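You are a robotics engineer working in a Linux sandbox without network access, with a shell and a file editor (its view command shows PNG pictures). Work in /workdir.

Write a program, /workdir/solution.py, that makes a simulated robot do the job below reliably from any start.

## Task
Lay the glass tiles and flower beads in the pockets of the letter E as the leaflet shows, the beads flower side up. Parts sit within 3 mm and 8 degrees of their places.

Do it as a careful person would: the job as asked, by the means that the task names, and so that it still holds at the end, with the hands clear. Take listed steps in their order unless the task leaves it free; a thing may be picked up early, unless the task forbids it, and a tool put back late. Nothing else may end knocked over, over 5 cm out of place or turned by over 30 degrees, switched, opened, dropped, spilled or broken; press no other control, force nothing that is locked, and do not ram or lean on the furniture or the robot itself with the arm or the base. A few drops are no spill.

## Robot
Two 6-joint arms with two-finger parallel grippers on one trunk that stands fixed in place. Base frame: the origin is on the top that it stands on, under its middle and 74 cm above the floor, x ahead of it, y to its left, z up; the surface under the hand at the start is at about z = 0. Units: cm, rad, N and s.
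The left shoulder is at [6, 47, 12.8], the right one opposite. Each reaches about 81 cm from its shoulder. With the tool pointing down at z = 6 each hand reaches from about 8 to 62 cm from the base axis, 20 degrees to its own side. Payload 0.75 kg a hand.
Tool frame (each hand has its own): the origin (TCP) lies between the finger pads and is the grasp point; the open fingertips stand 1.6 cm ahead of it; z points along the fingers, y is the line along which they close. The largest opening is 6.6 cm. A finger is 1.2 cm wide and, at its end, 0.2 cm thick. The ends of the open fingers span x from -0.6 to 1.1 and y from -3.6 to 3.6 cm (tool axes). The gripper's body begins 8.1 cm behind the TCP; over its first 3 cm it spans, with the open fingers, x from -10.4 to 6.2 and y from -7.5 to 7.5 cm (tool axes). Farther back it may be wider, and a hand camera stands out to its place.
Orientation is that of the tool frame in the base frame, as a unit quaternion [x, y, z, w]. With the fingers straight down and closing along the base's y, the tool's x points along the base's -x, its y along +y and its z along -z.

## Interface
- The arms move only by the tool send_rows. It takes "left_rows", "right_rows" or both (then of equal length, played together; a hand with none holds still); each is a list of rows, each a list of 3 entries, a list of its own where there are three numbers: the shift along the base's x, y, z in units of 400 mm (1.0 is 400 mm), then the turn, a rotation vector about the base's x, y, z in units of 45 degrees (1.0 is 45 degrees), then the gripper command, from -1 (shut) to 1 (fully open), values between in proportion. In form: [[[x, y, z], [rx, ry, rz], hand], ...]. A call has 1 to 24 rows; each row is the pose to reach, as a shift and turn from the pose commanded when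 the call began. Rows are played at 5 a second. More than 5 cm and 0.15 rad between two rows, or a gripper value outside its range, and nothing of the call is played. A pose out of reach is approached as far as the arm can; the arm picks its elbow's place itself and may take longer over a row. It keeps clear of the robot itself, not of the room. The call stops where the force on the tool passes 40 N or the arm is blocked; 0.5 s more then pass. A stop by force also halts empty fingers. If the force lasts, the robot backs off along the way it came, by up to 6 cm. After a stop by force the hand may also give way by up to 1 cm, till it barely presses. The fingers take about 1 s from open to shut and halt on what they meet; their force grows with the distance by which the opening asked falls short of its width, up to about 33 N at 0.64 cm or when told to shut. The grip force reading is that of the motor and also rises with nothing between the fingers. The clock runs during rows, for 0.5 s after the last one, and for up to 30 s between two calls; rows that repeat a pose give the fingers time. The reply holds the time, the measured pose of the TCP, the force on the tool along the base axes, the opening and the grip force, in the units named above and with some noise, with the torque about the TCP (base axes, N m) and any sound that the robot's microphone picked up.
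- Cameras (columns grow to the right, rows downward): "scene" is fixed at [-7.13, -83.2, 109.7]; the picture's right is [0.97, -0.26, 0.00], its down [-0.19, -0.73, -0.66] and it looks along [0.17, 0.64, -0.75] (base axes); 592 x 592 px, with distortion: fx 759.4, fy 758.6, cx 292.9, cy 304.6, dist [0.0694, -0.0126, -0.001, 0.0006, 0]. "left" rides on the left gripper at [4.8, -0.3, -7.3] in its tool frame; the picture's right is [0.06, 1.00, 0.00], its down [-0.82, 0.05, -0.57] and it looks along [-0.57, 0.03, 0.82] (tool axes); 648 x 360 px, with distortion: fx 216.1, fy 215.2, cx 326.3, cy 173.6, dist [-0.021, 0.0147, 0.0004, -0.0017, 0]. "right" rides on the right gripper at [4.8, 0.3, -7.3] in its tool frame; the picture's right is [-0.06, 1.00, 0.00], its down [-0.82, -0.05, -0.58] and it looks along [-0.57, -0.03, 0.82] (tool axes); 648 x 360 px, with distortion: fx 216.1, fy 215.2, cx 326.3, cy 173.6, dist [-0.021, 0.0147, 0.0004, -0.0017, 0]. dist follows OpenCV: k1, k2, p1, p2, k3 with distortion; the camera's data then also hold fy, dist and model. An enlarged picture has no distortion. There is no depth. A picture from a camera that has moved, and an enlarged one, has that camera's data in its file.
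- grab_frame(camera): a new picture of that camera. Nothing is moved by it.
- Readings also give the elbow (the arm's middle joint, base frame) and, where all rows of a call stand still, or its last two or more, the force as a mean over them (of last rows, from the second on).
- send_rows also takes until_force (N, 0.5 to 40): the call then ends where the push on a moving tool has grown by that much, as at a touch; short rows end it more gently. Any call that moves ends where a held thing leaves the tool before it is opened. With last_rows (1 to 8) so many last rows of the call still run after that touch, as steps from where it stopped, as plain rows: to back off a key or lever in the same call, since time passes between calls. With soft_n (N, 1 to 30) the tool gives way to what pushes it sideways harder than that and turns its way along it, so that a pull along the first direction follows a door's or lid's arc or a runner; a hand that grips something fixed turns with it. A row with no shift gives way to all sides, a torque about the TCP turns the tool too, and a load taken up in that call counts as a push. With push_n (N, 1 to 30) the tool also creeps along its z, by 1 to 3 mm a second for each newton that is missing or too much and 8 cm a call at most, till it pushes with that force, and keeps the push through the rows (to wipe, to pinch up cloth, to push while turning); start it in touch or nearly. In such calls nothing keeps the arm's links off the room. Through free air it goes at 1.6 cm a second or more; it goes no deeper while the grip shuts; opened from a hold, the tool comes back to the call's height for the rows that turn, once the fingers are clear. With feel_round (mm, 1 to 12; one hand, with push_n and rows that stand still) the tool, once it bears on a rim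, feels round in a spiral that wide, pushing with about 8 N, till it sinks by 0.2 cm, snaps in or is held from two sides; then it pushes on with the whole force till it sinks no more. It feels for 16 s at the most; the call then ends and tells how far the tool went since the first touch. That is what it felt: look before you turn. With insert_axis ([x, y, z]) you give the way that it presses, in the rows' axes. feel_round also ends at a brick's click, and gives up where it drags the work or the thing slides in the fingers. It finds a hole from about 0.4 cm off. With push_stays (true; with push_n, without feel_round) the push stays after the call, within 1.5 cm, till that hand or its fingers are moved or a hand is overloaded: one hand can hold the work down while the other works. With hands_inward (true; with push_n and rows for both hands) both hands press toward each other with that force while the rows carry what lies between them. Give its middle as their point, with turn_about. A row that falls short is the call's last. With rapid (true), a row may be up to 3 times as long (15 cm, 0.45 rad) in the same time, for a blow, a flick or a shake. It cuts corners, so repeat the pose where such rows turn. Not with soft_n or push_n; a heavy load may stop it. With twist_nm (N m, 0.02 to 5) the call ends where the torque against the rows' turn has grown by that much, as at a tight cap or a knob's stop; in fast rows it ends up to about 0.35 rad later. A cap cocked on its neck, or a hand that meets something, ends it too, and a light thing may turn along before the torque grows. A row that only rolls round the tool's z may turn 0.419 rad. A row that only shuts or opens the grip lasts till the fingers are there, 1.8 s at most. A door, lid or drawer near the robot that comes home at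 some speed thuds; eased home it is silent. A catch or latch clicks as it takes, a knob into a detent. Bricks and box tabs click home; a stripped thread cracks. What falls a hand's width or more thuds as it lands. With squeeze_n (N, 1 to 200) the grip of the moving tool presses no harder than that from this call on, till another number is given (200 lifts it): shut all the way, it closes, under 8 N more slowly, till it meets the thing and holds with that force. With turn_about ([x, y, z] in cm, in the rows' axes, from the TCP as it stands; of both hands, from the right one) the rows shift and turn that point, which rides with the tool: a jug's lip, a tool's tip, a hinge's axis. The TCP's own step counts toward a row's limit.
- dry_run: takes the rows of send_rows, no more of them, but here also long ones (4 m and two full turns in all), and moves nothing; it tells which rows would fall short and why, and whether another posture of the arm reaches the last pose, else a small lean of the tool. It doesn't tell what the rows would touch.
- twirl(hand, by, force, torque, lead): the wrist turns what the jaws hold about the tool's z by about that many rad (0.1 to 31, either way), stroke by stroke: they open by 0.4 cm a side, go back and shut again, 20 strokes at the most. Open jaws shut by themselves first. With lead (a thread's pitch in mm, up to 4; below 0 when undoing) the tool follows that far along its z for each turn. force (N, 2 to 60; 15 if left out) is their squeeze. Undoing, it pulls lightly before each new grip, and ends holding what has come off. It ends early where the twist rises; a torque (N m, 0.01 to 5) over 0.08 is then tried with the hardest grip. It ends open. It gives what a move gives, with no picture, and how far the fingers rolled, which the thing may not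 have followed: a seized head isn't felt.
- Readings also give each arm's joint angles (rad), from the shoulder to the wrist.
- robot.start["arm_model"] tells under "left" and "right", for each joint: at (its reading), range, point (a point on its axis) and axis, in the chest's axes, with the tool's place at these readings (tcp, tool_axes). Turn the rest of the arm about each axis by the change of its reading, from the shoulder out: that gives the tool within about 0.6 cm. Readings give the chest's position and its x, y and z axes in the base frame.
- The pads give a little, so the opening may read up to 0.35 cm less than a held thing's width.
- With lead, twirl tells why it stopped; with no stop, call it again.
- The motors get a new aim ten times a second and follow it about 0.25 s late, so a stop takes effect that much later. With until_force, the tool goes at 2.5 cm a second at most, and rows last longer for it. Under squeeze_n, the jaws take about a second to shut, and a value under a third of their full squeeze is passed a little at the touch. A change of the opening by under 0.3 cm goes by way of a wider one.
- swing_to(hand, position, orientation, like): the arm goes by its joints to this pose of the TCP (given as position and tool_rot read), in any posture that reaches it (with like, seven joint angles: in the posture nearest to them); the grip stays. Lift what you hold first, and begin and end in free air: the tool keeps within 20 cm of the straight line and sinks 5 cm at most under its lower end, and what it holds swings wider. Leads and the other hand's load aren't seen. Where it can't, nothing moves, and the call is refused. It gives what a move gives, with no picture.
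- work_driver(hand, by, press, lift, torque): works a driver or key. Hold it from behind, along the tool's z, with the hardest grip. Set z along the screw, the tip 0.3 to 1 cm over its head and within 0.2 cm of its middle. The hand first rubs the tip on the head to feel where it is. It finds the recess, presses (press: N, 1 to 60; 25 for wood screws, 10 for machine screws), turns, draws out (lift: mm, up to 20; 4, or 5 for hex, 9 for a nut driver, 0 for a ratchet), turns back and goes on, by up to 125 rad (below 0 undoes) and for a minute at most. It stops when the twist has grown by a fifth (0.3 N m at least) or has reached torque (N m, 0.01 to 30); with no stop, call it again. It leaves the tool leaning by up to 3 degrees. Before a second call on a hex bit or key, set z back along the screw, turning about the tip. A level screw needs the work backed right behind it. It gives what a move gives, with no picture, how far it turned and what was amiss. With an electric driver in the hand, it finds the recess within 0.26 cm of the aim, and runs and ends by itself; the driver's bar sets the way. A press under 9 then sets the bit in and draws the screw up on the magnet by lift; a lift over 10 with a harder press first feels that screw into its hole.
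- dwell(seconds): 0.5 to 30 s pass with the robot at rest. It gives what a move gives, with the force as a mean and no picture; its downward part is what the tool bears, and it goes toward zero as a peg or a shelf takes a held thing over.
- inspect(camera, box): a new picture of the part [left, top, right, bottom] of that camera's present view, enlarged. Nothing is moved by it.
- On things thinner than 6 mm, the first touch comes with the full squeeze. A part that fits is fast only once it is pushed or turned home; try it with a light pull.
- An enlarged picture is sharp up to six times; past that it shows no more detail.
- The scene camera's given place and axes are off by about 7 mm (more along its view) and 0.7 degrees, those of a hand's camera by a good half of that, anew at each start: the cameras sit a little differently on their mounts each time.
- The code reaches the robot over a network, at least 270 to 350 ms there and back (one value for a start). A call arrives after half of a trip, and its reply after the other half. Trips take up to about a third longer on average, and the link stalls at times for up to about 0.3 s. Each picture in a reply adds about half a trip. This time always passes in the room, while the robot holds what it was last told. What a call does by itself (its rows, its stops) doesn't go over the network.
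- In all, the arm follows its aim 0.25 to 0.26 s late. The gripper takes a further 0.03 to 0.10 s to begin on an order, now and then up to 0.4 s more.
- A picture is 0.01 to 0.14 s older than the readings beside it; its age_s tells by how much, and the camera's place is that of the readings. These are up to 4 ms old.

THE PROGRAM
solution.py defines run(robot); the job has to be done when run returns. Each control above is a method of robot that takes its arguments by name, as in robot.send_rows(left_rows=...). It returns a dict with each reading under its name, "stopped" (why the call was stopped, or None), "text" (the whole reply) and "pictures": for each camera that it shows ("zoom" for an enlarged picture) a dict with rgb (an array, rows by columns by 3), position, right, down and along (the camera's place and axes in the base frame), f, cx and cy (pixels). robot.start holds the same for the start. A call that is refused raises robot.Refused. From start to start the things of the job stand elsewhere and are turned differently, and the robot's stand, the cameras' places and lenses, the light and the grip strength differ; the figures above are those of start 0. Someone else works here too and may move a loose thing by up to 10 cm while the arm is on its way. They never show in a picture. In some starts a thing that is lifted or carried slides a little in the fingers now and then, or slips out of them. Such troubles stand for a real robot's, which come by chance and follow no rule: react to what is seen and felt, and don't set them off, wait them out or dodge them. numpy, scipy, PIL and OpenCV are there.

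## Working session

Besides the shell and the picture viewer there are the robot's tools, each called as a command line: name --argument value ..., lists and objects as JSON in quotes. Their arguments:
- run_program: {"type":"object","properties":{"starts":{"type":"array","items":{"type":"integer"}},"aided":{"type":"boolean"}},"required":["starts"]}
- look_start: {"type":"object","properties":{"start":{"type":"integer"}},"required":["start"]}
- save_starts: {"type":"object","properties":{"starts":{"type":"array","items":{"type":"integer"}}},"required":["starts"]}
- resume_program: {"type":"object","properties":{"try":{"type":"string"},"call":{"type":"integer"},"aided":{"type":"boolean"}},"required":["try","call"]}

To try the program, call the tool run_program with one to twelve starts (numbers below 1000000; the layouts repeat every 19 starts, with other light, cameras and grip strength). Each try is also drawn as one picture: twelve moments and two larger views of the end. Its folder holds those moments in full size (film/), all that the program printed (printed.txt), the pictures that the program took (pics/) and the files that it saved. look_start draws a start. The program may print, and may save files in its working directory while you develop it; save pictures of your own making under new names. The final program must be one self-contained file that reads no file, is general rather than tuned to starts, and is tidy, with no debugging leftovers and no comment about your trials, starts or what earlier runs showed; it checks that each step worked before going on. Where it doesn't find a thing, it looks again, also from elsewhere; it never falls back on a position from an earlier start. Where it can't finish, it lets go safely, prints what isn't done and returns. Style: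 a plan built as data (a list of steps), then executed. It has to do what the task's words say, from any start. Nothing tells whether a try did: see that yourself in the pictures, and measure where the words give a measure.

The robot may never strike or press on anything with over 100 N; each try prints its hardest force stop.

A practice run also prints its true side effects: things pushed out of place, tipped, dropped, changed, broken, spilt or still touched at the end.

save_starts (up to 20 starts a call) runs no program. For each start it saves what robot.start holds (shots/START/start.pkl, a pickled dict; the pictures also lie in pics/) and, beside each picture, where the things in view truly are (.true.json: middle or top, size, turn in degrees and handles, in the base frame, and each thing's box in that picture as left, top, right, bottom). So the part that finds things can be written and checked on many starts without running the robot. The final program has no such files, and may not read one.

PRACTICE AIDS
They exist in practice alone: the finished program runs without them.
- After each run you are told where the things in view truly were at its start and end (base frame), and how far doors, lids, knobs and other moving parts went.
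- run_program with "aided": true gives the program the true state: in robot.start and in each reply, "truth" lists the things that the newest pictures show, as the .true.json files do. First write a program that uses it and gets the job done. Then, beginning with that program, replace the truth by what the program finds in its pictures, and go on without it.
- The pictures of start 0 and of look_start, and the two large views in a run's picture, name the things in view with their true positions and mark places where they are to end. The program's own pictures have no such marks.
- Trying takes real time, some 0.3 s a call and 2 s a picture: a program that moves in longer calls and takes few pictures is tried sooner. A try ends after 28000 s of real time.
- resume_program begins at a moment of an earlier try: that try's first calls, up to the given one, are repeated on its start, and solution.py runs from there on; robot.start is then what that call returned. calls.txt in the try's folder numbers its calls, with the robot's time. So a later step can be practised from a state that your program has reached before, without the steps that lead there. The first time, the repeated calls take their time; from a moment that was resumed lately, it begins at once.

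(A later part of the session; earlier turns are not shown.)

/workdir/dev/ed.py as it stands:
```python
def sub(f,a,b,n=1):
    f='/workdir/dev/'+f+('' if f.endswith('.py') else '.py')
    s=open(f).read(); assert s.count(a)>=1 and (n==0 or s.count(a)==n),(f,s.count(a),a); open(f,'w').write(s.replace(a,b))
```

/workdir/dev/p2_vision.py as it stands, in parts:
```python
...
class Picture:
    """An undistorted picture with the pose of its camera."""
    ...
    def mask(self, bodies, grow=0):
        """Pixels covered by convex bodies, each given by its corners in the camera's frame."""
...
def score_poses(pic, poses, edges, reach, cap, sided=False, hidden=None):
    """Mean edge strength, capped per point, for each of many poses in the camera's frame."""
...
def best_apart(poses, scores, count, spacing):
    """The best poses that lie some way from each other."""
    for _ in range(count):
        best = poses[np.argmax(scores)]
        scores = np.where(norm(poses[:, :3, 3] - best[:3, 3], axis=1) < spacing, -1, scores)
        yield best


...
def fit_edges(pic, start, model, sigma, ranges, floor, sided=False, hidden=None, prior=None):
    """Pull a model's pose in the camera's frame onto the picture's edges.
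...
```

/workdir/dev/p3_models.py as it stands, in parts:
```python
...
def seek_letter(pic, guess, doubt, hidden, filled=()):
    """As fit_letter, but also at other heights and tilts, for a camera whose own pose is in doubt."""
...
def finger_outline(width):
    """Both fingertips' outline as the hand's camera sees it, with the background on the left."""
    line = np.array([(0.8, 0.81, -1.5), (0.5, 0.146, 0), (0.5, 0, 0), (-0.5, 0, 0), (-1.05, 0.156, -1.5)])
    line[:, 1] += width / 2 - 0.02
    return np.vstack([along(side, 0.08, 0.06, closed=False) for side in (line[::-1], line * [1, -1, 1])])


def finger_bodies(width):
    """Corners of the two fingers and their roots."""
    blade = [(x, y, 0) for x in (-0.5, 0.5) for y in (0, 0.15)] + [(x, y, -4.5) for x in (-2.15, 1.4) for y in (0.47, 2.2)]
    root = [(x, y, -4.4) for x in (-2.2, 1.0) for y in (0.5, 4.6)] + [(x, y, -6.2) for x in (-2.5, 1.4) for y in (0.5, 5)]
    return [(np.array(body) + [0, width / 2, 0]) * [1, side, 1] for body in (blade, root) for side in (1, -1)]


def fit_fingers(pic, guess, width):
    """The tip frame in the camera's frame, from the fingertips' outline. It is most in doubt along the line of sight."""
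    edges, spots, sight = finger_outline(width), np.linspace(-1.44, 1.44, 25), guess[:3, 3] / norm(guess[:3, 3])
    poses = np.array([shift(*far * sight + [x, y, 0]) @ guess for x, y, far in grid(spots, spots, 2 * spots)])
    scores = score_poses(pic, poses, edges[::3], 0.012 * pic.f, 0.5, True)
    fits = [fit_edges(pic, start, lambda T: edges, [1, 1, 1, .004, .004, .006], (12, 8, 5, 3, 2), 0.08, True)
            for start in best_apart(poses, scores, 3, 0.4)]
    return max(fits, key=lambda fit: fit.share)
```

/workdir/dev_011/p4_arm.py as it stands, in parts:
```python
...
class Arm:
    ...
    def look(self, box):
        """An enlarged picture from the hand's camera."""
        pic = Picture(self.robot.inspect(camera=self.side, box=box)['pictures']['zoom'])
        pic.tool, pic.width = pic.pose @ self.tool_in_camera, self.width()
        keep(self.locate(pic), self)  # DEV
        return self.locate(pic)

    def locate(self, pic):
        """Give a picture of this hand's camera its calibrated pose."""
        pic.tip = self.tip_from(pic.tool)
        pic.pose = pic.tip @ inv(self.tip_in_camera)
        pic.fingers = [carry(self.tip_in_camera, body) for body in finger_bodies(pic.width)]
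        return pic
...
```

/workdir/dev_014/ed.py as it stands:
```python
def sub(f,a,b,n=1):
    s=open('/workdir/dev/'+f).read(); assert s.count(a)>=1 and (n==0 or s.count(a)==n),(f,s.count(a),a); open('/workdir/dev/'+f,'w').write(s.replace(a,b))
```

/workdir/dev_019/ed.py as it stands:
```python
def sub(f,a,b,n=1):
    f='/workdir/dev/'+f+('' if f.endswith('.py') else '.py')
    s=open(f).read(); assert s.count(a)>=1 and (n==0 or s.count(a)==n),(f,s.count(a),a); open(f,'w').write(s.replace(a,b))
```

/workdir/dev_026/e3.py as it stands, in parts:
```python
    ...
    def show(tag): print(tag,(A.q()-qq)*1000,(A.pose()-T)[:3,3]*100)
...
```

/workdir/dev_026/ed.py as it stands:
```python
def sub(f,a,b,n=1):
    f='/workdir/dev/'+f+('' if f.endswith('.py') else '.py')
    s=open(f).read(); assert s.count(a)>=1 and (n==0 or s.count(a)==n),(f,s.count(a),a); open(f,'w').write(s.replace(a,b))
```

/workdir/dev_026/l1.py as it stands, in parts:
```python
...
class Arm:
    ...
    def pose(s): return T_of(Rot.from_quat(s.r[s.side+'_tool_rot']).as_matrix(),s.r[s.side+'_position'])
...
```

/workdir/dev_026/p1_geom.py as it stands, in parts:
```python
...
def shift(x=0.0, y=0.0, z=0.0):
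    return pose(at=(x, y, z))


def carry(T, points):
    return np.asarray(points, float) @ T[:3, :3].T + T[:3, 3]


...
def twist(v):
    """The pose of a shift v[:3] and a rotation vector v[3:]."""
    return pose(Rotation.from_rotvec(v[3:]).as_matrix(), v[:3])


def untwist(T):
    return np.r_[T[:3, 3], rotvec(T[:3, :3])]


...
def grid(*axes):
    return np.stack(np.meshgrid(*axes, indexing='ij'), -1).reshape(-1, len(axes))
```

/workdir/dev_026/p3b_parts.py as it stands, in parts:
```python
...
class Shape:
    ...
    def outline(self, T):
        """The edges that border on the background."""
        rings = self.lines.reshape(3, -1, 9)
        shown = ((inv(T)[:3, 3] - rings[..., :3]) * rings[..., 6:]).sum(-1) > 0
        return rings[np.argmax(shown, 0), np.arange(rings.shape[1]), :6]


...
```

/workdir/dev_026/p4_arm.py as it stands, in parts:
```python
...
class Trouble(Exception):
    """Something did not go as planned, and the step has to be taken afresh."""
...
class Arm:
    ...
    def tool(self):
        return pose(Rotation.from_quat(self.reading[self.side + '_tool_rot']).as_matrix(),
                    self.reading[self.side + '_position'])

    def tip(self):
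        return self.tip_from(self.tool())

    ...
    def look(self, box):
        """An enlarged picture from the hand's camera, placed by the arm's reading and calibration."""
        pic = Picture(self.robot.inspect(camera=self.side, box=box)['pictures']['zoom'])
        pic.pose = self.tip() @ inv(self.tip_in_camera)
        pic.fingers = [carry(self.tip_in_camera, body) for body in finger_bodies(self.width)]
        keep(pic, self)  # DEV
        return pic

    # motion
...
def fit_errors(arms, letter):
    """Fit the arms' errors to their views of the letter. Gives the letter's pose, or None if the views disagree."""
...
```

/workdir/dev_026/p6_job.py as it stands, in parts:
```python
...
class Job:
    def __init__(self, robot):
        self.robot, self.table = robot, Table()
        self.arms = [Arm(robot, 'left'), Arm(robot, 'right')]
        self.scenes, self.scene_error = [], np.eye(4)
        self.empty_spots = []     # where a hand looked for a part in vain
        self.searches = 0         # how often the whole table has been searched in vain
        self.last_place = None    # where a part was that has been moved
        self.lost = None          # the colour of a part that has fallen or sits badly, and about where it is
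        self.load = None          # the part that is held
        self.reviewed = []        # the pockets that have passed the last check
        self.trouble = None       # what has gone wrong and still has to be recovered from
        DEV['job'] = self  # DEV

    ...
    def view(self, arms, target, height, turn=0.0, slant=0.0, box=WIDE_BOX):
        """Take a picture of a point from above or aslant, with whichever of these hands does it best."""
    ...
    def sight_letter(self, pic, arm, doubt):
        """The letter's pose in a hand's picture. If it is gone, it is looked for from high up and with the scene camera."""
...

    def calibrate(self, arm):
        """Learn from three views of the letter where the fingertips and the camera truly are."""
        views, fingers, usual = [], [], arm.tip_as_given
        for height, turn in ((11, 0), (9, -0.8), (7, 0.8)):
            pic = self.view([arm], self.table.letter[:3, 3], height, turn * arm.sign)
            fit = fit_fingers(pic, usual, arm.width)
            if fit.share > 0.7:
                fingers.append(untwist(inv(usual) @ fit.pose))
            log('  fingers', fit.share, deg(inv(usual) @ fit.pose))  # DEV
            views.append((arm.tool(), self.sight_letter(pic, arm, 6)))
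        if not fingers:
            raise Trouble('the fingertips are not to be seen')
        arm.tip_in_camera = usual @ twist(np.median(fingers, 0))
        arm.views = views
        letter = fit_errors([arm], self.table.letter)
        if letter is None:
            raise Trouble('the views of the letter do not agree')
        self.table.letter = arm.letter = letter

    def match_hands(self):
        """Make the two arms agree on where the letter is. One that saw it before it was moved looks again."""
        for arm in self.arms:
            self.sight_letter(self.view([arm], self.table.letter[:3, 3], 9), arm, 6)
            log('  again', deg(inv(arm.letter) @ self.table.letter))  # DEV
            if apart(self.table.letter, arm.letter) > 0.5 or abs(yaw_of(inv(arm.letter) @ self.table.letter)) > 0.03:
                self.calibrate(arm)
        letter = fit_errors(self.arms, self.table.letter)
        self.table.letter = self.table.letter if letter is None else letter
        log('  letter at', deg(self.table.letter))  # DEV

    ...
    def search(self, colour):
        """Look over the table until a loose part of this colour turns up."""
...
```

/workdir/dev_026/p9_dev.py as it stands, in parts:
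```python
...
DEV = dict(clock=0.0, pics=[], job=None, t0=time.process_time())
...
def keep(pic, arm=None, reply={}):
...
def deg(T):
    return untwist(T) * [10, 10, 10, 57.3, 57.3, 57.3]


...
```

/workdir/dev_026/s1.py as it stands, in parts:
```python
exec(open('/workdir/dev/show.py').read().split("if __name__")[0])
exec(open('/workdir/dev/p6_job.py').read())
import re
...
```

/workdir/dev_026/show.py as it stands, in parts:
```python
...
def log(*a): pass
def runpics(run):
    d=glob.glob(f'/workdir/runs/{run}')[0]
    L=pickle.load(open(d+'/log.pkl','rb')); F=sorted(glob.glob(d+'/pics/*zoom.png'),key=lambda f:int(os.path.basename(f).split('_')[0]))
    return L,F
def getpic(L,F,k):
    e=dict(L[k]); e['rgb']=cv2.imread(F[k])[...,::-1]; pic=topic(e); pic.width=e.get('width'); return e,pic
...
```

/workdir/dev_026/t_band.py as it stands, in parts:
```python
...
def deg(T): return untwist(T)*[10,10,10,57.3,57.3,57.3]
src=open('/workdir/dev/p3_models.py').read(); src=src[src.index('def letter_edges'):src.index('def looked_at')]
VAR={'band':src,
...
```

```bash
cd /workdir && cat > /tmp/e.py <<'EOF'
exec(open('dev/ed.py').read())
s=open('dev/p3_models.py').read()
i=s.index('def fit_fingers')
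s=s[:i]+'''def fit_fingers(pics, guess, width):
    """The tip frame in the camera's frame, from the fingertips' outline. It is most in doubt along the line of sight."""
    edges, spots, sight = finger_outline(width), np.linspace(-1.44, 1.44, 25), guess[:3, 3] / norm(guess[:3, 3])
    poses = np.array([shift(*far * sight + [x, y, 0]) @ guess for x, y, far in grid(spots, spots, 2 * spots)])
    scores = sum(score_poses(pic, poses, edges[::3], 0.012 * pic.f, 0.5, True) for pic in pics)
    trials = [[fit_edges(pic, start, lambda T: edges, [1, 1, 1, .004, .004, .006], (12, 8, 5, 3, 2), 0.08, True)
               for pic in pics] for start in best_apart(poses, scores, 3, 0.4)]
    fits = max(trials, key=lambda fits: sum(fit.share for fit in fits))
    middle = np.median([untwist(inv(guess) @ fit.pose) for fit in fits], 0)
    return max(fits, key=lambda fit: fit.share)._replace(pose=guess @ twist(middle))
'''
open('dev/p3_models.py','w').write(s)
sub('p4_arm','''        """An enlarged picture from the hand's camera, placed by the arm's reading and calibration."""
        pic = Picture(self.robot.inspect(camera=self.side, box=box)['pictures']['zoom'])
        pic.pose = self.tip() @ inv(self.tip_in_camera)
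        pic.fingers = [carry(self.tip_in_camera, body) for body in finger_bodies(self.width)]
        keep(pic, self)  # DEV
        return pic
''','''        """An enlarged picture from the hand's camera."""
        pic = self.placed(Picture(self.robot.inspect(camera=self.side, box=box)['pictures']['zoom']))
        keep(pic, self)  # DEV
        return pic

    def placed(self, pic):
        """A picture just taken, with its camera and the fingers placed by the arm's reading and calibration."""
        pic.pose = self.tip() @ inv(self.tip_in_camera)
        pic.fingers = [carry(self.tip_in_camera, body) for body in finger_bodies(self.width)]
        return pic
''')
s=open('dev/p6_job.py').read()
i,j=s.index('    def calibrate'),s.index('    def match_hands')
s=s[:i]+'''    def calibrate(self, arm):
        """Learn from three views of the letter where the fingertips and the camera truly are. Each view helps the next."""
        arm.views, pics, askance = [], [], 0.4 * np.sin(2 * self.setbacks)
        for height, turn in ((11, 0), (9, -0.8), (7, 0.8)):
            pics.append(self.view([arm], self.table.letter[:3, 3], height, turn * arm.sign + askance))
            fingers = fit_fingers(pics, arm.tip_as_given, arm.width)
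            log('  fingers', fingers.share, deg(inv(arm.tip_as_given) @ fingers.pose))  # DEV
            if fingers.share > 0.7:
                arm.tip_in_camera = fingers.pose
            arm.views.append((arm.tool(), self.sight_letter(arm.placed(pics[-1]), arm, 6)))
            letter = fit_errors([arm], self.table.letter)
            if letter is None:
                raise Trouble('the views of the letter do not agree')
            self.table.letter = letter
        if fingers.share <= 0.7:
            raise Trouble('the fingertips are not to be seen')
        arm.letter = letter

'''+s[j:]
open('dev/p6_job.py','w').write(s)
sub('p6_job','''        self.last_place = None    # where''','''        self.setbacks = 0         # how many troubles have been recovered from
        self.last_place = None    # where''')
sub('p6_job','''        self.trouble = None
        if self.load and not''','''        self.trouble, self.setbacks = None, self.setbacks + 1
        if self.load and not''')
EOF
python3 /tmp/e.py
cat > dev/t_fing.py <<'EOF'
exec(open('/workdir/dev/show.py').read().split("if __name__")[0])
import re
from multiprocessing import Pool
def one(d):
    L,F=runpics(d.split('/')[-1]); out=[]; lines=open(d+'/log.txt').read().splitlines()
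    ks=[int(re.search(r' p(\d+) ',l)[1]) for l in lines if ' fingers ' in l and 'TROUBLE' not in l]
    usual={}; group=[]
    for k in ks:
        e,pic=getpic(L,F,k); u=usual.setdefault(e['side'],e['tic'])
        group=group+[(k,pic)] if group and len(group)<3 and group[-1][0]==k-1 else [(k,pic)]
        fin=[x for x in L if x.get('side')==e['side']][-1]['tic']
        fit=fit_fingers([p for _,p in group],u,e['width'])
        out.append((d.split('/')[-1],k,len(group),fit.share,norm((inv(fin)@fit.pose)[:3,3])*10,untwist(inv(u)@fit.pose)[:3]*10))
    return out
D=[d for r in ('019','020','023','024','026','029','030') for d in sorted(glob.glob(f'/workdir/runs/{r}*'))]
R=[o for r in Pool(2).map(one,D) for o in r]
for r in R:
    if r[3]<0.75 or r[4]>0.3: print(r[0],r[1],np.array(r[2:5]),r[5])
print(len(R))
EOF
python3 dev/t_fing.py
```

```text
023_start34 2 [1.   0.66 0.09] [ 3.44 -5.56  7.51]
024_start3012 2 [1.   0.63 0.09] [ 2.26  0.32 -2.16]
024_start3012 3 [2.   0.63 0.12] [ 2.23  0.31 -2.18]
026_start3012 2 [1.   0.65 0.07] [ 2.25  0.32 -2.16]
026_start3012 3 [2.   0.65 0.09] [ 2.23  0.31 -2.18]
030_start70017 2 [1.   0.9  5.38] [-4.98 -1.72 -1.06]
030_start70017 3 [2.   0.99 5.37] [-5.  -1.7 -1. ]
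030_start70017 4 [3.   0.99 5.39] [-5.   -1.72 -1.01]
030_start70017 5 [ 1.    0.92 17.9 ] [  6.84   0.26 -16.54]
030_start70017 6 [ 2.    0.93 17.88] [  6.83   0.25 -16.52]
030_start70017 7 [ 3.    0.97 17.86] [  6.83   0.26 -16.5 ]
030_start70017 9 [ 1.    0.97 17.91] [  6.85   0.26 -16.54]
030_start70017 10 [ 2.    0.97 17.88] [  6.84   0.26 -16.52]
030_start70017 11 [ 3.    0.98 17.87] [  6.84   0.26 -16.51]
030_start70017 13 [ 1.    0.95 17.9 ] [  6.83   0.26 -16.54]
030_start70017 14 [ 2.    0.95 17.84] [  6.83   0.24 -16.48]
030_start70017 15 [ 3.    0.95 17.86] [  6.83   0.25 -16.5 ]
030_start70017 17 [ 1.    0.98 17.91] [  6.85   0.26 -16.55]
030_start70017 18 [ 2.    0.98 17.88] [  6.84   0.26 -16.52]
030_start70017 19 [ 3.    0.98 17.86] [  6.84   0.26 -16.5 ]
030_start70017 21 [ 1.    0.95 17.91] [  6.85   0.26 -16.54]
030_start70017 22 [ 2.    0.95 17.85] [  6.83   0.25 -16.49]
030_start70017 23 [ 3.    0.98 17.87] [  6.84   0.26 -16.5 ]
030_start70017 25 [ 1.    0.96 17.92] [  6.85   0.25 -16.55]
030_start70017 26 [ 2.    0.96 17.88] [  6.83   0.25 -16.52]
030_start70017 27 [ 3.    0.97 17.86] [  6.84   0.25 -16.49]
433
```

```bash
cd /workdir && cat > /tmp/e.py <<'EOF'
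exec(open('dev/ed.py').read())
sub('p6_job','if fingers.share > 0.7:','if fingers.share > 0.6:')
sub('p6_job','if fingers.share <= 0.7:','if fingers.share <= 0.6:')
EOF
python3 /tmp/e.py; python3 build.py
cat > dev/t_first.py <<'EOF'
exec(open('/workdir/dev/show.py').read().split("if __name__")[0])
import re
from multiprocessing import Pool
def one(d):
    rng=np.random.default_rng(len(d)+sum(map(ord,d)))
    L,F=runpics(d.split('/')[-1]); out=[]
    for k in (2,5):
        e,pic=getpic(L,F,k)
        if 'side' not in e: continue
        fin=[x for x in L if x.get('side')==e['side']][-1]['tic']
        hid=pic.mask([carry(fin,b) for b in finger_bodies(e['width'])],3)
        true=seek_letter(pic,inv(pic.pose)@e['letter'],6,hid)
        if true.share<0.85: continue
        for ang in (6,9):
            a=rng.normal(size=3); a*=np.radians(ang)/norm(a)
            piv=fin@shift(z=-rng.uniform(0,20))
            guess=piv@twist(np.r_[rng.normal(size=3)*0.6,a])@inv(piv)@true.pose@shift(*rng.normal(size=2)*1.0)
            t=time.process_time(); fit=seek_letter(pic,guess,6,hid); t=time.process_time()-t
            out.append((ang,norm((fit.pose-true.pose)[:3,3])<0.3,fit.share,t))
    return out
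D=[d for r in ('029','030') for d in sorted(glob.glob(f'/workdir/runs/{r}*'))]
R=np.array([o for r in Pool(2).map(one,D) for o in r])
for ang in (6,9):
    A=R[R[:,0]==ang]; print(ang,len(A),A[:,1].mean(),A[:,3].mean(),'wrong shares',A[A[:,1]==0,2])
EOF
python3 dev/t_first.py
```

```text
1876 lines
6 48 1.0 0.14830265325000005 wrong shares []
9 48 0.9583333333333334 0.2097922358541667 wrong shares [0.95 0.88]
```

run_program --starts '[70017,70015,567901]'

```text
start 70017: the program ran to its end; ended at 800 s after 598 calls; force stops 0; side effects: none; picture: runs/031_start70017/film.png
truly, at the start (base frame, cm): pocketed ee letter middle [40.6, 0.4, 1.3], turned -81.0 degrees; glass tile middle [23.3, -1.8, 0.6], turned -124.0 degrees; glass tile middle [9.3, 8.6, 0.6], turned 140.0 degrees; glass tile middle [50.1, -14.5, 0.6], turned 130.0 degrees; flower bead middle [17.7, -1.6, 0.6], turned 78.0 degrees; glass tile middle [30.3, 36.0, 0.6], turned 47.0 degrees; glass tile middle [19.6, 21.7, 0.6], turned -19.0 degrees; flower bead middle [47.5, 27.1, 0.6], turned 114.0 degrees; glass tile middle [15.9, 31.3, 0.6], turned -146.0 degrees; glass tile middle [43.6, -36.7, 0.6], turned 75.0 degrees; flower bead middle [32.0, -12.9, 1.0], turned 147.0 degrees; glass tile middle [46.5, -19.6, 0.6], turned 1.0 degrees; glass tile middle [36.9, -13.4, 1.0], turned -9.0 degrees; glass tile middle [18.6, -17.6, 0.6], turned 115.0 degrees; glass tile middle [16.0, -30.4, 0.6], turned -77.0 degrees; glass tile middle [11.0, -26.2, 0.6], turned -42.0 degrees
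truly, at the end (base frame, cm): pocketed ee letter middle [40.8, 0.6, 1.3], turned -82.0 degrees; glass tile middle [49.0, 6.3, 2.7], turned -172.0 degrees; glass tile middle [49.4, 3.4, 2.7], turned -172.0 degrees; glass tile middle [49.9, 0.3, 2.7], turned 98.0 degrees; flower bead middle [50.3, -2.7, 2.7], turned 53.0 degrees; glass tile middle [46.1, 5.9, 2.7], turned 98.0 degrees; glass tile middle [43.1, 5.5, 2.7], turned -82.0 degrees; flower bead middle [40.2, 5.1, 2.7], turned 143.0 degrees; glass tile middle [34.3, 4.2, 2.7], turned -82.0 degrees; glass tile middle [41.0, -0.9, 2.7], turned 98.0 degrees; flower bead middle [41.4, -3.9, 2.7], turned -172.0 degrees; glass tile middle [37.2, 4.6, 2.7], turned 98.0 degrees; glass tile middle [40.6, 2.0, 2.7], turned 8.0 degrees; glass tile middle [31.2, 3.9, 2.7], turned 8.0 degrees; glass tile middle [31.7, 0.9, 2.7], turned -172.0 degrees; glass tile middle [32.1, -2.1, 2.7], turned 8.0 degrees

start 70015: the program ran to its end; ended at 785 s after 597 calls; force stops 0; side effects: none; picture: runs/031_start70015/film.png
truly, at the start (base frame, cm): pocketed ee letter middle [34.9, 6.2, 1.3], turned 92.0 degrees; glass tile middle [49.9, 27.9, 0.6], turned -94.0 degrees; glass tile middle [7.4, 11.8, 0.6], turned 34.0 degrees; glass tile middle [5.3, 30.1, 0.6], turned -34.0 degrees; flower bead middle [40.0, 40.0, 0.6], turned 62.0 degrees; glass tile middle [11.7, 19.4, 0.6], turned -35.0 degrees; glass tile middle [18.7, 10.9, 0.6], turned 106.0 degrees; flower bead middle [41.6, 24.4, 0.6], turned 133.0 degrees; glass tile middle [43.0, -7.3, 0.6], turned -26.0 degrees; glass tile middle [6.0, -14.5, 0.6], turned -180.0 degrees; flower bead middle [9.1, -25.4, 0.6], turned -110.0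 degrees; glass tile middle [41.3, -25.3, 0.6], turned 72.0 degrees; glass tile middle [32.6, -34.5, 0.6], turned 47.0 degrees; glass tile middle [43.9, -12.6, 0.6], turned -72.0 degrees; glass tile middle [17.6, 2.8, 0.6], turned 50.0 degrees; glass tile middle [35.8, -23.3, 1.0], turned -179.0 degrees
truly, at the end (base frame, cm): pocketed ee letter middle [34.9, 6.3, 1.3], turned 93.0 degrees; glass tile middle [44.0, 2.2, 2.7], turned 3.0 degrees; glass tile middle [38.0, 2.0, 2.7], turned 2.0 degrees; glass tile middle [34.8, 7.9, 2.7], turned 3.0 degrees; flower bead middle [43.6, 11.2, 2.7], turned 2.0 degrees; glass tile middle [41.1, 2.1, 2.7], turned 3.0 degrees; glass tile middle [32.1, 1.7, 2.7], turned 92.0 degrees; flower bead middle [34.7, 10.7, 2.7], turned 47.0 degrees; glass tile middle [34.9, 4.7, 2.7], turned 3.0 degrees; glass tile middle [43.8, 8.2, 2.7], turned -178.0 degrees; flower bead middle [35.0, 1.8, 2.7], turned -178.0 degrees; glass tile middle [43.9, 5.1, 2.7], turned 3.0 degrees; glass tile middle [29.1, 1.5, 2.7], turned 2.0 degrees; glass tile middle [25.8, 7.4, 2.7], turned 3.0 degrees; glass tile middle [25.9, 4.3, 2.7], turned 93.0 degrees; glass tile middle [26.1, 1.5, 2.7], turned -87.0 degrees

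start 567901: the program ran to its end; ended at 1359 s after 3059 calls; force stops 0; side effects: none; picture: runs/031_start567901/film.png
truly, at the start (base frame, cm): pocketed ee letter middle [34.0, 11.2, 1.3], turned 96.0 degrees; glass tile middle [25.5, 24.6, 1.0], turned -178.0 degrees; glass tile middle [47.4, 24.7, 0.6], turned -11.0 degrees; glass tile middle [28.1, 37.4, 1.0], turned -13.0 degrees; flower bead middle [37.0, 24.4, 1.0], turned 137.0 degrees; glass tile middle [40.0, 46.2, 0.6], turned -179.0 degrees; glass tile middle [47.1, 41.4, 0.6], turned -3.0 degrees; flower bead middle [34.2, 35.2, 1.0], turned -150.0 degrees; glass tile middle [31.1, 48.3, 0.6], turned -101.0 degrees; glass tile middle [34.6, -21.4, 0.6], turned -68.0 degrees; flower bead middle [45.8, -18.8, 0.6], turned 93.0 degrees; glass tile middle [46.6, 0.4, 0.6], turned -44.0 degrees; glass tile middle [32.6, 0.8, 0.6], turned -87.0 degrees; glass tile middle [57.1, -12.9, 0.6], turned -108.0 degrees; glass tile middle [17.3, 13.9, 0.6], turned 143.0 degrees; glass tile middle [40.3, -13.4, 1.0], turned 167.0 degrees
truly, at the end (base frame, cm): pocketed ee letter middle [29.4, 18.7, 1.3], turned 84.0 degrees; glass tile middle [24.6, 29.6, 1.0], turned 177.0 degrees; glass tile middle [47.4, 24.7, 0.6], turned -11.0 degrees; glass tile middle [28.2, 42.2, 1.0], turned -18.0 degrees; flower bead middle [36.0, 28.6, 1.0], turned 132.0 degrees; glass tile middle [40.0, 46.2, 0.6], turned -179.0 degrees; glass tile middle [47.1, 41.4, 0.6], turned -3.0 degrees; flower bead middle [34.2, 39.6, 1.0], turned -155.0 degrees; glass tile middle [31.1, 48.3, 0.6], turned -101.0 degrees; glass tile middle [20.0, 15.1, 2.7], turned -96.0 degrees; flower bead middle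 [45.8, -18.8, 0.6], turned 93.0 degrees; glass tile middle [46.6, 0.4, 0.6], turned -44.0 degrees; glass tile middle [32.6, 0.8, 0.6], turned -87.0 degrees; glass tile middle [13.2, 9.5, 0.6], turned -95.0 degrees; glass tile middle [16.5, 14.2, 0.6], turned 163.0 degrees; glass tile middle [40.3, -13.4, 1.0], turned 167.0 degrees
 1: the arm has no way back.
Could not review the pockets: the arm has no way back.
Could not put right the green tile of row 1, column 1: the arm has no way back.
Could not put right the green tile of row 1, column 3: the arm has no way back.
Could not put right the green tile of row 4, column 3: the arm has no way back.
Could not put right the green tile of row 7, column 1: the arm has no way back.
Could not put right the green tile of row 7, column 3: the arm has no way back.
Could not put right the yellow tile of row 1, column 2: the arm has no way back.
Could not put right the yellow tile of row 3, column 1: the arm has no way back.
Could not put right the yellow tile of row 5, column 1: the arm has no way back.
Could not put right the yellow tile of row 7, column 2: the arm has no way back.
Could not put right the blue bead of row 4, column 1: the arm has no way back.
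Could not put right the blue bead of row 4, column 4: no hand can look there.
Could not put right the red bead of row 1, column 4: the arm has no way back.
Could not put right the red bead of row 7, column 4: the arm has no way back.
Could not put right the white tile of row 2, column 1: the arm has no way back.
Could not put right the white tile of row 4, column 2: the arm has no way back.
Could not put right the white tile of row 6, column 1: the arm has no way back.
Could not draw the right hand back: the arm has no way back.
Not done: the green tile of row 1, column 3 does not sit in its pocket.
Not done: the green tile of row 4, column 3 does not sit in its pocket.
Not done: the green tile of row 7, column 1 does not sit in its pocket.
Not done: the green tile of row 7, column 3 does not sit in its pocket.
Not done: the yellow tile of row 1, column 2 does not sit in its pocket.
Not done: the yellow tile of row 3, column 1 does not sit in its pocket.
Not done: the yellow tile of row 5, column 1 does not sit in its pocket.
Not done: the yellow tile of row 7, column 2 does not sit in its pocket.
Not done: the blue bead of row 4, column 1 does not sit in its pocket.
Not done: the blue bead of row 4, column 4 does not sit in its pocket.
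Not done: the red bead of row 1, column 4 does not sit in its pocket.
Not done: the red bead of row 7, column 4 does not sit in its pocket.
Not done: the white tile of row 2, column 1 does not sit in its pocket.
Not done: the white tile of row 4, column 2 does not sit in its pocket.
Not done: the white tile of row 6, column 1 does not sit in its pocket.
```

```bash
cd /workdir && grep -v "dry\|  step\|no route" runs/031_start567901/log.txt | cut -c1-190 | head -150
```

```text
   0.0 p-1 ===== find the letter and the leaflet
   6.6 p1 find letter 515 0.92 [336.3  106.09  25.     0.     0.    95.93]
   6.6 p1 leaflet 92 0.60 [523.67 174.36   0.     0.     0.     3.33]
   6.6 p1 ===== calibrate the left hand
  11.9 p1    went left [46.58 -0.92 11.   -0.01  0.  ] 12 [ 3.72 -2.76  0.57]
  11.9 p2   fingers 0.96 [-0.51  2.15 -0.18  0.04  0.03 -0.04]
  11.9 p2   letter 448 0.97 [-3.03 -5.64 -2.79 -3.05  0.47 -1.11]
  11.9 p2 calibrate 1 [32.64 10.49  1.66] [ 0.   -3.52 -0.84 38.55 36.95  3.14] 1.54
  15.2 p2    went left [45.81 -0.91  9.    0.77  0.  ] 6 [-2.69  2.37 -5.64]
  15.2 p3   fingers 0.96 [-0.51  2.15 -0.2   0.05  0.01 -0.04]
  15.2 p3   letter 307 1.00 [-0.86 -0.88 -0.31 -0.03  0.13 -0.12]
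  15.2 p3 calibrate 1 [32.68 10.54  1.63] [ -0.    -3.78  -0.77  38.62  38.28 -24.5 ] 1.54
  19.9 p3    went left [46.76 -0.96  7.   -0.78  0.  ] 12 [ 0.5   0.98 -4.31]
  19.9 p4   fingers 0.97 [-0.51  2.15 -0.21  0.04  0.02 -0.04]
  19.9 p4   letter 346 1.00 [-0.91 -2.49  0.11 -0.47 -0.05 -0.03]
  19.9 p4 calibrate 1 [32.63 10.47  1.68] [-0.   -3.54 -0.48 41.28 41.86 23.09] 1.67
  19.9 p4 ===== calibrate the right hand
  24.9 p4    went left [25.  0. 24.  0.  0.] 13 [-4.95  3.97 -9.75]
  30.1 p4    went right [60.69  1.13 11.    0.    0.38] 18 [5.45 4.95 6.48]
  30.1 p5   fingers 0.99 [-1.81  1.48 -3.84 -0.1  -0.06  0.2 ]
  30.1 p5   letter 432 0.99 [ -6.38 -14.96  -3.03   3.92   0.04  -3.15]
  30.1 p5 calibrate 1 [35.32 10.73  1.7 ] [ -0.     2.95   0.07 -25.8  -35.97 -79.29] 1.44
  33.0 p5    went right [62.71  1.11  9.   -0.31  0.52] 4 [ -4.89  -0.67 -11.34]
  33.0 p6   fingers 0.99 [-1.8   1.49 -3.83 -0.12 -0.05  0.22]
  33.0 p6   letter 375 0.99 [-2.15 -1.32 -0.11 -0.21  0.6  -0.23]
  33.0 p6 calibrate 1 [35.69 10.53  1.66] [  0.     3.61   0.5  -39.35 -39.77 -35.42] 1.59
  36.2 p6    went right [64.41  1.09  7.    0.3   0.52] 5 [-0.56  0.93 -8.52]
  36.2 p7   fingers 0.99 [-1.81  1.49 -3.83 -0.12 -0.06  0.21]
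  36.2 p7   letter 315 0.99 [ 0.1  -0.07 -0.25  0.22 -0.2   0.08]
  36.2 p7 calibrate 1 [35.73 10.57  1.67] [  0.     3.5    0.9  -40.21 -42.5  -38.23] 1.70
  36.2 p7 ===== match the two hands
  42.3 p7    went right [25.  0. 24.  0.  0.] 19 [ -4.31  -5.96 -15.49]
  46.2 p7    went left [48.37 -0.88  9.   -0.01  0.  ] 12 [ 3.6  -4.97  1.3 ]
  46.2 p8   letter 401 1.00 [ 1.19 30.73  0.07  0.01 -0.09  1.06]
  46.2 p8   again [-0.72 -0.21  0.    0.    0.    0.09]
  50.6 p8    went left [25.  0. 24.  0.  0.] 12 [-7.22  2.5  -5.  ]
  55.8 p8    went right [62.25  1.14  9.    0.    0.38] 19 [5.44 2.1  4.11]
  55.8 p9   letter 389 0.98 [ -1.48 -30.57   0.15   0.09   0.    -1.04]
  55.8 p9   again [ 0.36  0.06 -0.    0.    0.    0.02]
  55.8 p9 calibrate 2 [33.88 11.4   1.7 ] [-33.17  -3.16  -0.96  39.96  42.1    7.08  30.61   2.14   2.76 -39.28 -41.72 -40.94] 2.37
  55.8 p9   letter at [338.77 113.96  25.     0.     0.    97.4 ]
  55.8 p9 ===== measure the leaflet
  61.4 p9    went right [25.  0. 24.  0.  0.] 18 [-3.51 -3.6  -7.38]
  65.2 p9    went left [48.06 -0.83 22.    1.02  0.  ] 11 [1.69 1.84 1.17]
  65.2 p10 leaflet by hand 59 0.86 [  1.96 122.62   0.     0.35  -0.07   1.73]
  69.6 p10    went left [25.  0. 24.  0.  0.] 11 [-2.16 -3.33 -7.09]
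  74.2 p10    went right [55.97  1.16 22.   -0.62  0.52] 16 [1.73 0.76 2.92]
  74.2 p11 leaflet by hand 158 1.00 [ 1.65 11.03  2.02  0.07  0.44  2.32]
  74.2 p11 ===== list the parts
  79.7 p11    went right [25.  0. 24.  0.  0.] 17 [ -4.52   1.11 -13.31]
  79.7 p12 scene letter 515 0.92 [-7.48  3.47  0.    0.    0.   -1.46]
  79.7 p12   new part yellow [17.24 14.11]
  79.7 p12   new part red [17.78 -4.47]
  79.7 p12   new part green [25.54 24.28]
  79.7 p12   new part green [28.02 37.3 ]
  79.7 p12   new part white [30.7  48.41]
  79.7 p12   new part purple [32.99 29.78]
  79.7 p12   new part purple [ 33.57 -16.09]
  79.7 p12   new part blue [34.07 35.17]
  79.7 p12   new part green [ 35.15 -21.51]
  79.7 p12   new part red [36.62 25.01]
  79.7 p12   new part white [39.47 46.38]
  79.7 p12   new part green [ 40.87 -13.89]
  79.7 p12   new part blue [ 46.07 -18.2 ]
  79.7 p12   new part yellow [46.37 41.96]
  79.7 p12   new part yellow [46.86 25.38]
  79.7 p12   new part yellow [46.98  0.1 ]
  79.7 p12   new part green [ 57.   -12.11]
  79.7 p12 stock [-3.29 -5.55  0.14] 17
  79.7 p12 ===== lay the green tile of row 1, column 1
  79.7 p12 choose (0, 0) green [[0.0, 0.0, 0.5, 0.5, 1.6], [0.0, 0.0, 1.6, 1.6, 1.6], [0.0, 0.1, 3.9, 3.4, 3.5], [0.1, 0.1, 4.8, 4.6, 4.6], [0.1, 0.1, 6.1, 6.1, 6.8]]
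  84.5 p12    went right [40.    0.72  8.    0.    0.  ] 9 [5.04 4.08 4.23]
  84.5 p13   part green green [0.79 0.69 0.41 0.35] [-0.54 -1.08 -1.93  0.04 -0.05 23.84] at [ 34.81 -21.25  -0.19] 0.24
  84.5 p13   outlined 0.81 1.00
  84.5 p13   tray [-6.44  1.72]
  89.3 p13    went right [38.64  0.73  2.83  1.26  0.  ] 12 [-2.72  1.54 -6.68]
  89.3 p13 pick right green [ 34.81 -21.25  -0.19] [38.64  0.73  0.43  1.26  0.  ] 0.22 3.70  
  89.3 p14   part green green [0.95 0.83] [-0.11 -1.72  1.59  0.05 -0.22 -0.13] at [ 34.97 -21.19  -0.03] 0.10
  89.3 p14   outlined 0.95 1.00
  92.6 p15   part green green [0.99 0.85] [ 0.16  0.03 -0.12  0.11 -0.35  0.13] at [ 34.97 -21.17  -0.05] 0.30
  92.6 p15   outlined 0.99 1.00
  92.6 p15   grip miss [-0.67 -0.69  0.47]
  94.4 p15   shut 2.11 [ 0.35 -0.   -6.67 -0.   -0.23 -0.  ]
  96.0 p16   held 2.11 0.81 0.74 [ 0.36 -0.1  -0.12  0.24  0.36  0.03]
  96.0 p16   grip height [ 0.71 -0.1  -6.78  0.24  0.13  0.03]
 100.5 p16    went right [56.2   1.22  4.93  0.48  0.  ] 12 [-1.34  2.29 -5.14]
 100.5 p16 drop (0, 0) [56.2   1.22  2.73  0.48  0.  ] 0.46 3.70
 100.5 p17   still 2.11 0.94 0.82 [-0.24 -0.05  0.   -0.02  0.01  0.05]
 100.5 p17   letter 171 0.99 [ 0.51  0.24  0.7   0.63  0.16 -0.06]
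 100.5 p17   MISS [-3.12 -0.9  25.32  0.92 -0.05  0.1 ] [1.3, 2.6, 2.4]
 102.4 p18   still 2.11 0.78 0.65 [-0.49 -0.01  0.    0.   -0.01  0.  ]
 102.4 p18   letter 136 1.00 [-0.33  0.45  0.87  0.64  0.08  0.06]
 102.4 p18   MISS [-0.96 -3.05 14.42  0.46  0.37 -0.4 ] [-4.0, -11.4, -0.3]
 104.1 p19   still 2.11 0.85 0.83 [-0.21 -0.03 -0.    0.02  0.04  0.08]
 104.1 p19   letter 124 1.00 [-0.87  0.7   0.72  0.65  0.06 -0.05]
 104.1 p19   MISS [ 1.6  -0.76  8.46  0.35 -0.03 -0.3 ] [2.1, 5.3, 2.4]
 106.0 p20   still 2.11 0.83 0.83 [-0.21 -0.04 -0.    0.02  0.07 -0.13]
 106.0 p20   letter 124 0.99 [-0.66  0.61  0.84  0.55  0.05 -0.01]
 106.0 p20   MISS [ 1.46 -0.66  8.2   0.36  0.07 -0.28] [0.7, 0.3, -0.4]
 107.8 p21   still 2.11 0.85 0.84 [-0.22 -0.04 -0.   -0.    0.1  -0.04]
 107.8 p21   letter 124 1.00 [-0.45  0.76  0.61  0.57  0.07  0.14]
 107.8 p21   MISS [ 0.26 -0.07  8.26  0.53  0.36 -0.27] [2.1, 2.8, -1.0]
 109.5 p22   still 2.11 0.92 0.84 [-0.22 -0.03 -0.   -0.01  0.02 -0.19]
 109.5 p22   letter 105 0.98 [-0.78  0.58  0.7   0.65  0.11 -0.1 ]
 109.5 p22   MISS [-0.46  0.51  1.61  0.54  0.4  -0.29] [3.7, 7.4, 1.4]
 114.2 p23   letter 177 0.99 [-0.63  0.73  0.68  0.7   0.23  0.08]
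 114.2 p23 SEATED? green 0.81 0.13 green 0.88 [-0.58  0.39 -0.38 -0.02  0.09 -0.18] 0.22
 114.2 p23 ===== lay the green tile of row 1, column 3
 114.2 p23 choose (0, 2) green [[0.0, 0.0, 1.6, 1.6], [0.0, 0.1, 3.5, 3.5], [0.1, 0.1, 4.5, 5.5], [0.1, 0.1, 4.6, 6.8]]
 118.6 p23    went right [60.16  0.6   8.    0.    0.38] 9 [ 4.17 -3.07 20.5 ]
 118.6 p24   part green green [0.96 0.85 0.36 0.34] [  0.72  -0.38  -0.84   0.14   0.2  -16.38] at [ 57.12 -12.27  -0.08] 0.15
 118.6 p24   outlined 0.99 1.00
 122.4 p24    went right [61.8   0.6   3.03  0.69  0.38] 7 [ -0.64  -0.9  -12.97]
 122.4 p24 pick right green [ 57.12 -12.27  -0.08] [61.8   0.6   0.63  0.69  0.38] 0.97 3.70  
 122.4 p25   part green green [0.95 0.84] [ 1.32 -1.24 -0.07  0.28 -0.32 -0.15] at [ 57.27 -12.18  -0.09] 0.18
 122.4 p25   outlined 0.95 1.00
 126.9 p26   part green green [0.99 0.92] [-0.02 -0.22 -0.67  0.19 -0.28  0.09] at [ 57.29 -12.19  -0.16] 0.11
 126.9 p26   outlined 0.99 1.00
 126.9 p26   grip miss [ 0.3   2.45 -0.96]
 129.2 p26   shut 2.11 [-4.55  0.   -4.83 -0.   21.52 -0.  ]
 130.8 p27   held 2.11 0.97 0.83 [-0.73 -0.14 -6.82 -0.08  0.33  0.79]
 130.8 p27   grip height [ -7.72  -0.14 -10.9    0.07  21.85   0.79]
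 135.7 p27    went right [62.06  1.26  5.55  0.42  0.38] 14 [-1.88  0.86 18.35]
 135.7 p27 drop (0, 2) [62.06  1.26  3.35  0.42  0.38] 0.06 3.70
 135.7 p28   still 2.11 0.39 0.20 [ 0.21 -0.33  0.    0.01 -0.01 -0.28]
 135.7 p29   held 2.11 0.61 0.49 [-4.01 -0.05  6.25  0.31  7.65 -0.86]
 135.7 p29   grip height [-9.12 -0.23 -3.61  0.16 29.5  -0.12]
 135.7 p29   letter 43 0.26 [-9.09 20.39 -8.13  1.66 -3.64 -9.  ]
 142.7 p29    went right [56.58  1.12 20.    0.    0.38] 7 [-3.06 -2.24 10.58]
 142.7 p30 find letter 354 0.96 [290.4  187.5   25.     0.     0.    85.85]
 142.7 p30 TROUBLE the letter had been moved 
 142.7 p30 TROUBLE the part does not go into its pocket 
 142.7 p30 set down [13.  9.  0.] [57.05  1.45  0.76  0.05  0.51] 0.00
 150.6 p30    went right [54.44  1.44  5.29  0.05  0.51] 8 [ 2.21  3.03 -0.48]
 150.6 p31   still 2.11 0.47 0.28 [-0.17 -0.03  0.   -0.   -0.01  0.4 ]
 150.6 p32   held 2.11 0.71 0.54 [-2.86 -0.23 -3.18 -0.32 24.26 -0.86]
 150.6 p32 NOTE poor hold
 150.6 p32   grip height [-13.17  -0.45  -4.97  -0.36  53.76  -0.86]
 156.6 p32    went right [56.81  1.45  2.86  0.07  0.94] 15 [-1.79 -2.25 -9.  ]
 160.5 p32   put [13.18  9.22  0.23]
 163.5 p32 choose (0, 2) green [[0.4, 0.1, 4.2, 0.1], [0.5, 0.1, 4.9, 0.1], [0.5, 0.1, 4.2, 0.1], [0.4, 0.1, 4.7, 0.1]]
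 163.5 p32 TROUBLE no hand can look there 
 174.0 p32 choose (0, 2) green [[0.4, 0.1, 7.2, 0.1], [0.5, 0.1, 7.9, 0.1], [0.5, 0.1, 7.2, 0.1], [0.4, 0.1, 7.7, 0.1]]
 174.0 p32 TROUBLE no hand can look there 
 174.0 p32 choose (0, 2) green [[0.4, 0.1, 10.2, 0.1], [0.5, 0.1, 10.9, 0.1], [0.5, 0.1, 10.2, 0.1], [0.4, 0.1, 10.7, 0.1]]
 174.0 p32 TROUBLE no hand can look there 
 174.0 p32 choose (0, 2) green [[0.4, 0.1, 13.2, 0.1], [0.5, 0.1, 13.9, 0.1], [0.5, 0.1, 13.2, 0.1], [0.4, 0.1, 13.7, 0.1]]
 174.0 p32 TROUBLE no hand can look there 
 174.0 p32 ===== lay the green tile of row 4, column 3
 174.0 p32 choose (3, 2) green [[0.5, 0.1, 16.9, 0.1], [0.4, 0.1, 16.2, 0.1], [0.5, 0.1, 16.2, 0.1], [0.4, 0.1, 16.7, 0.1]]
```

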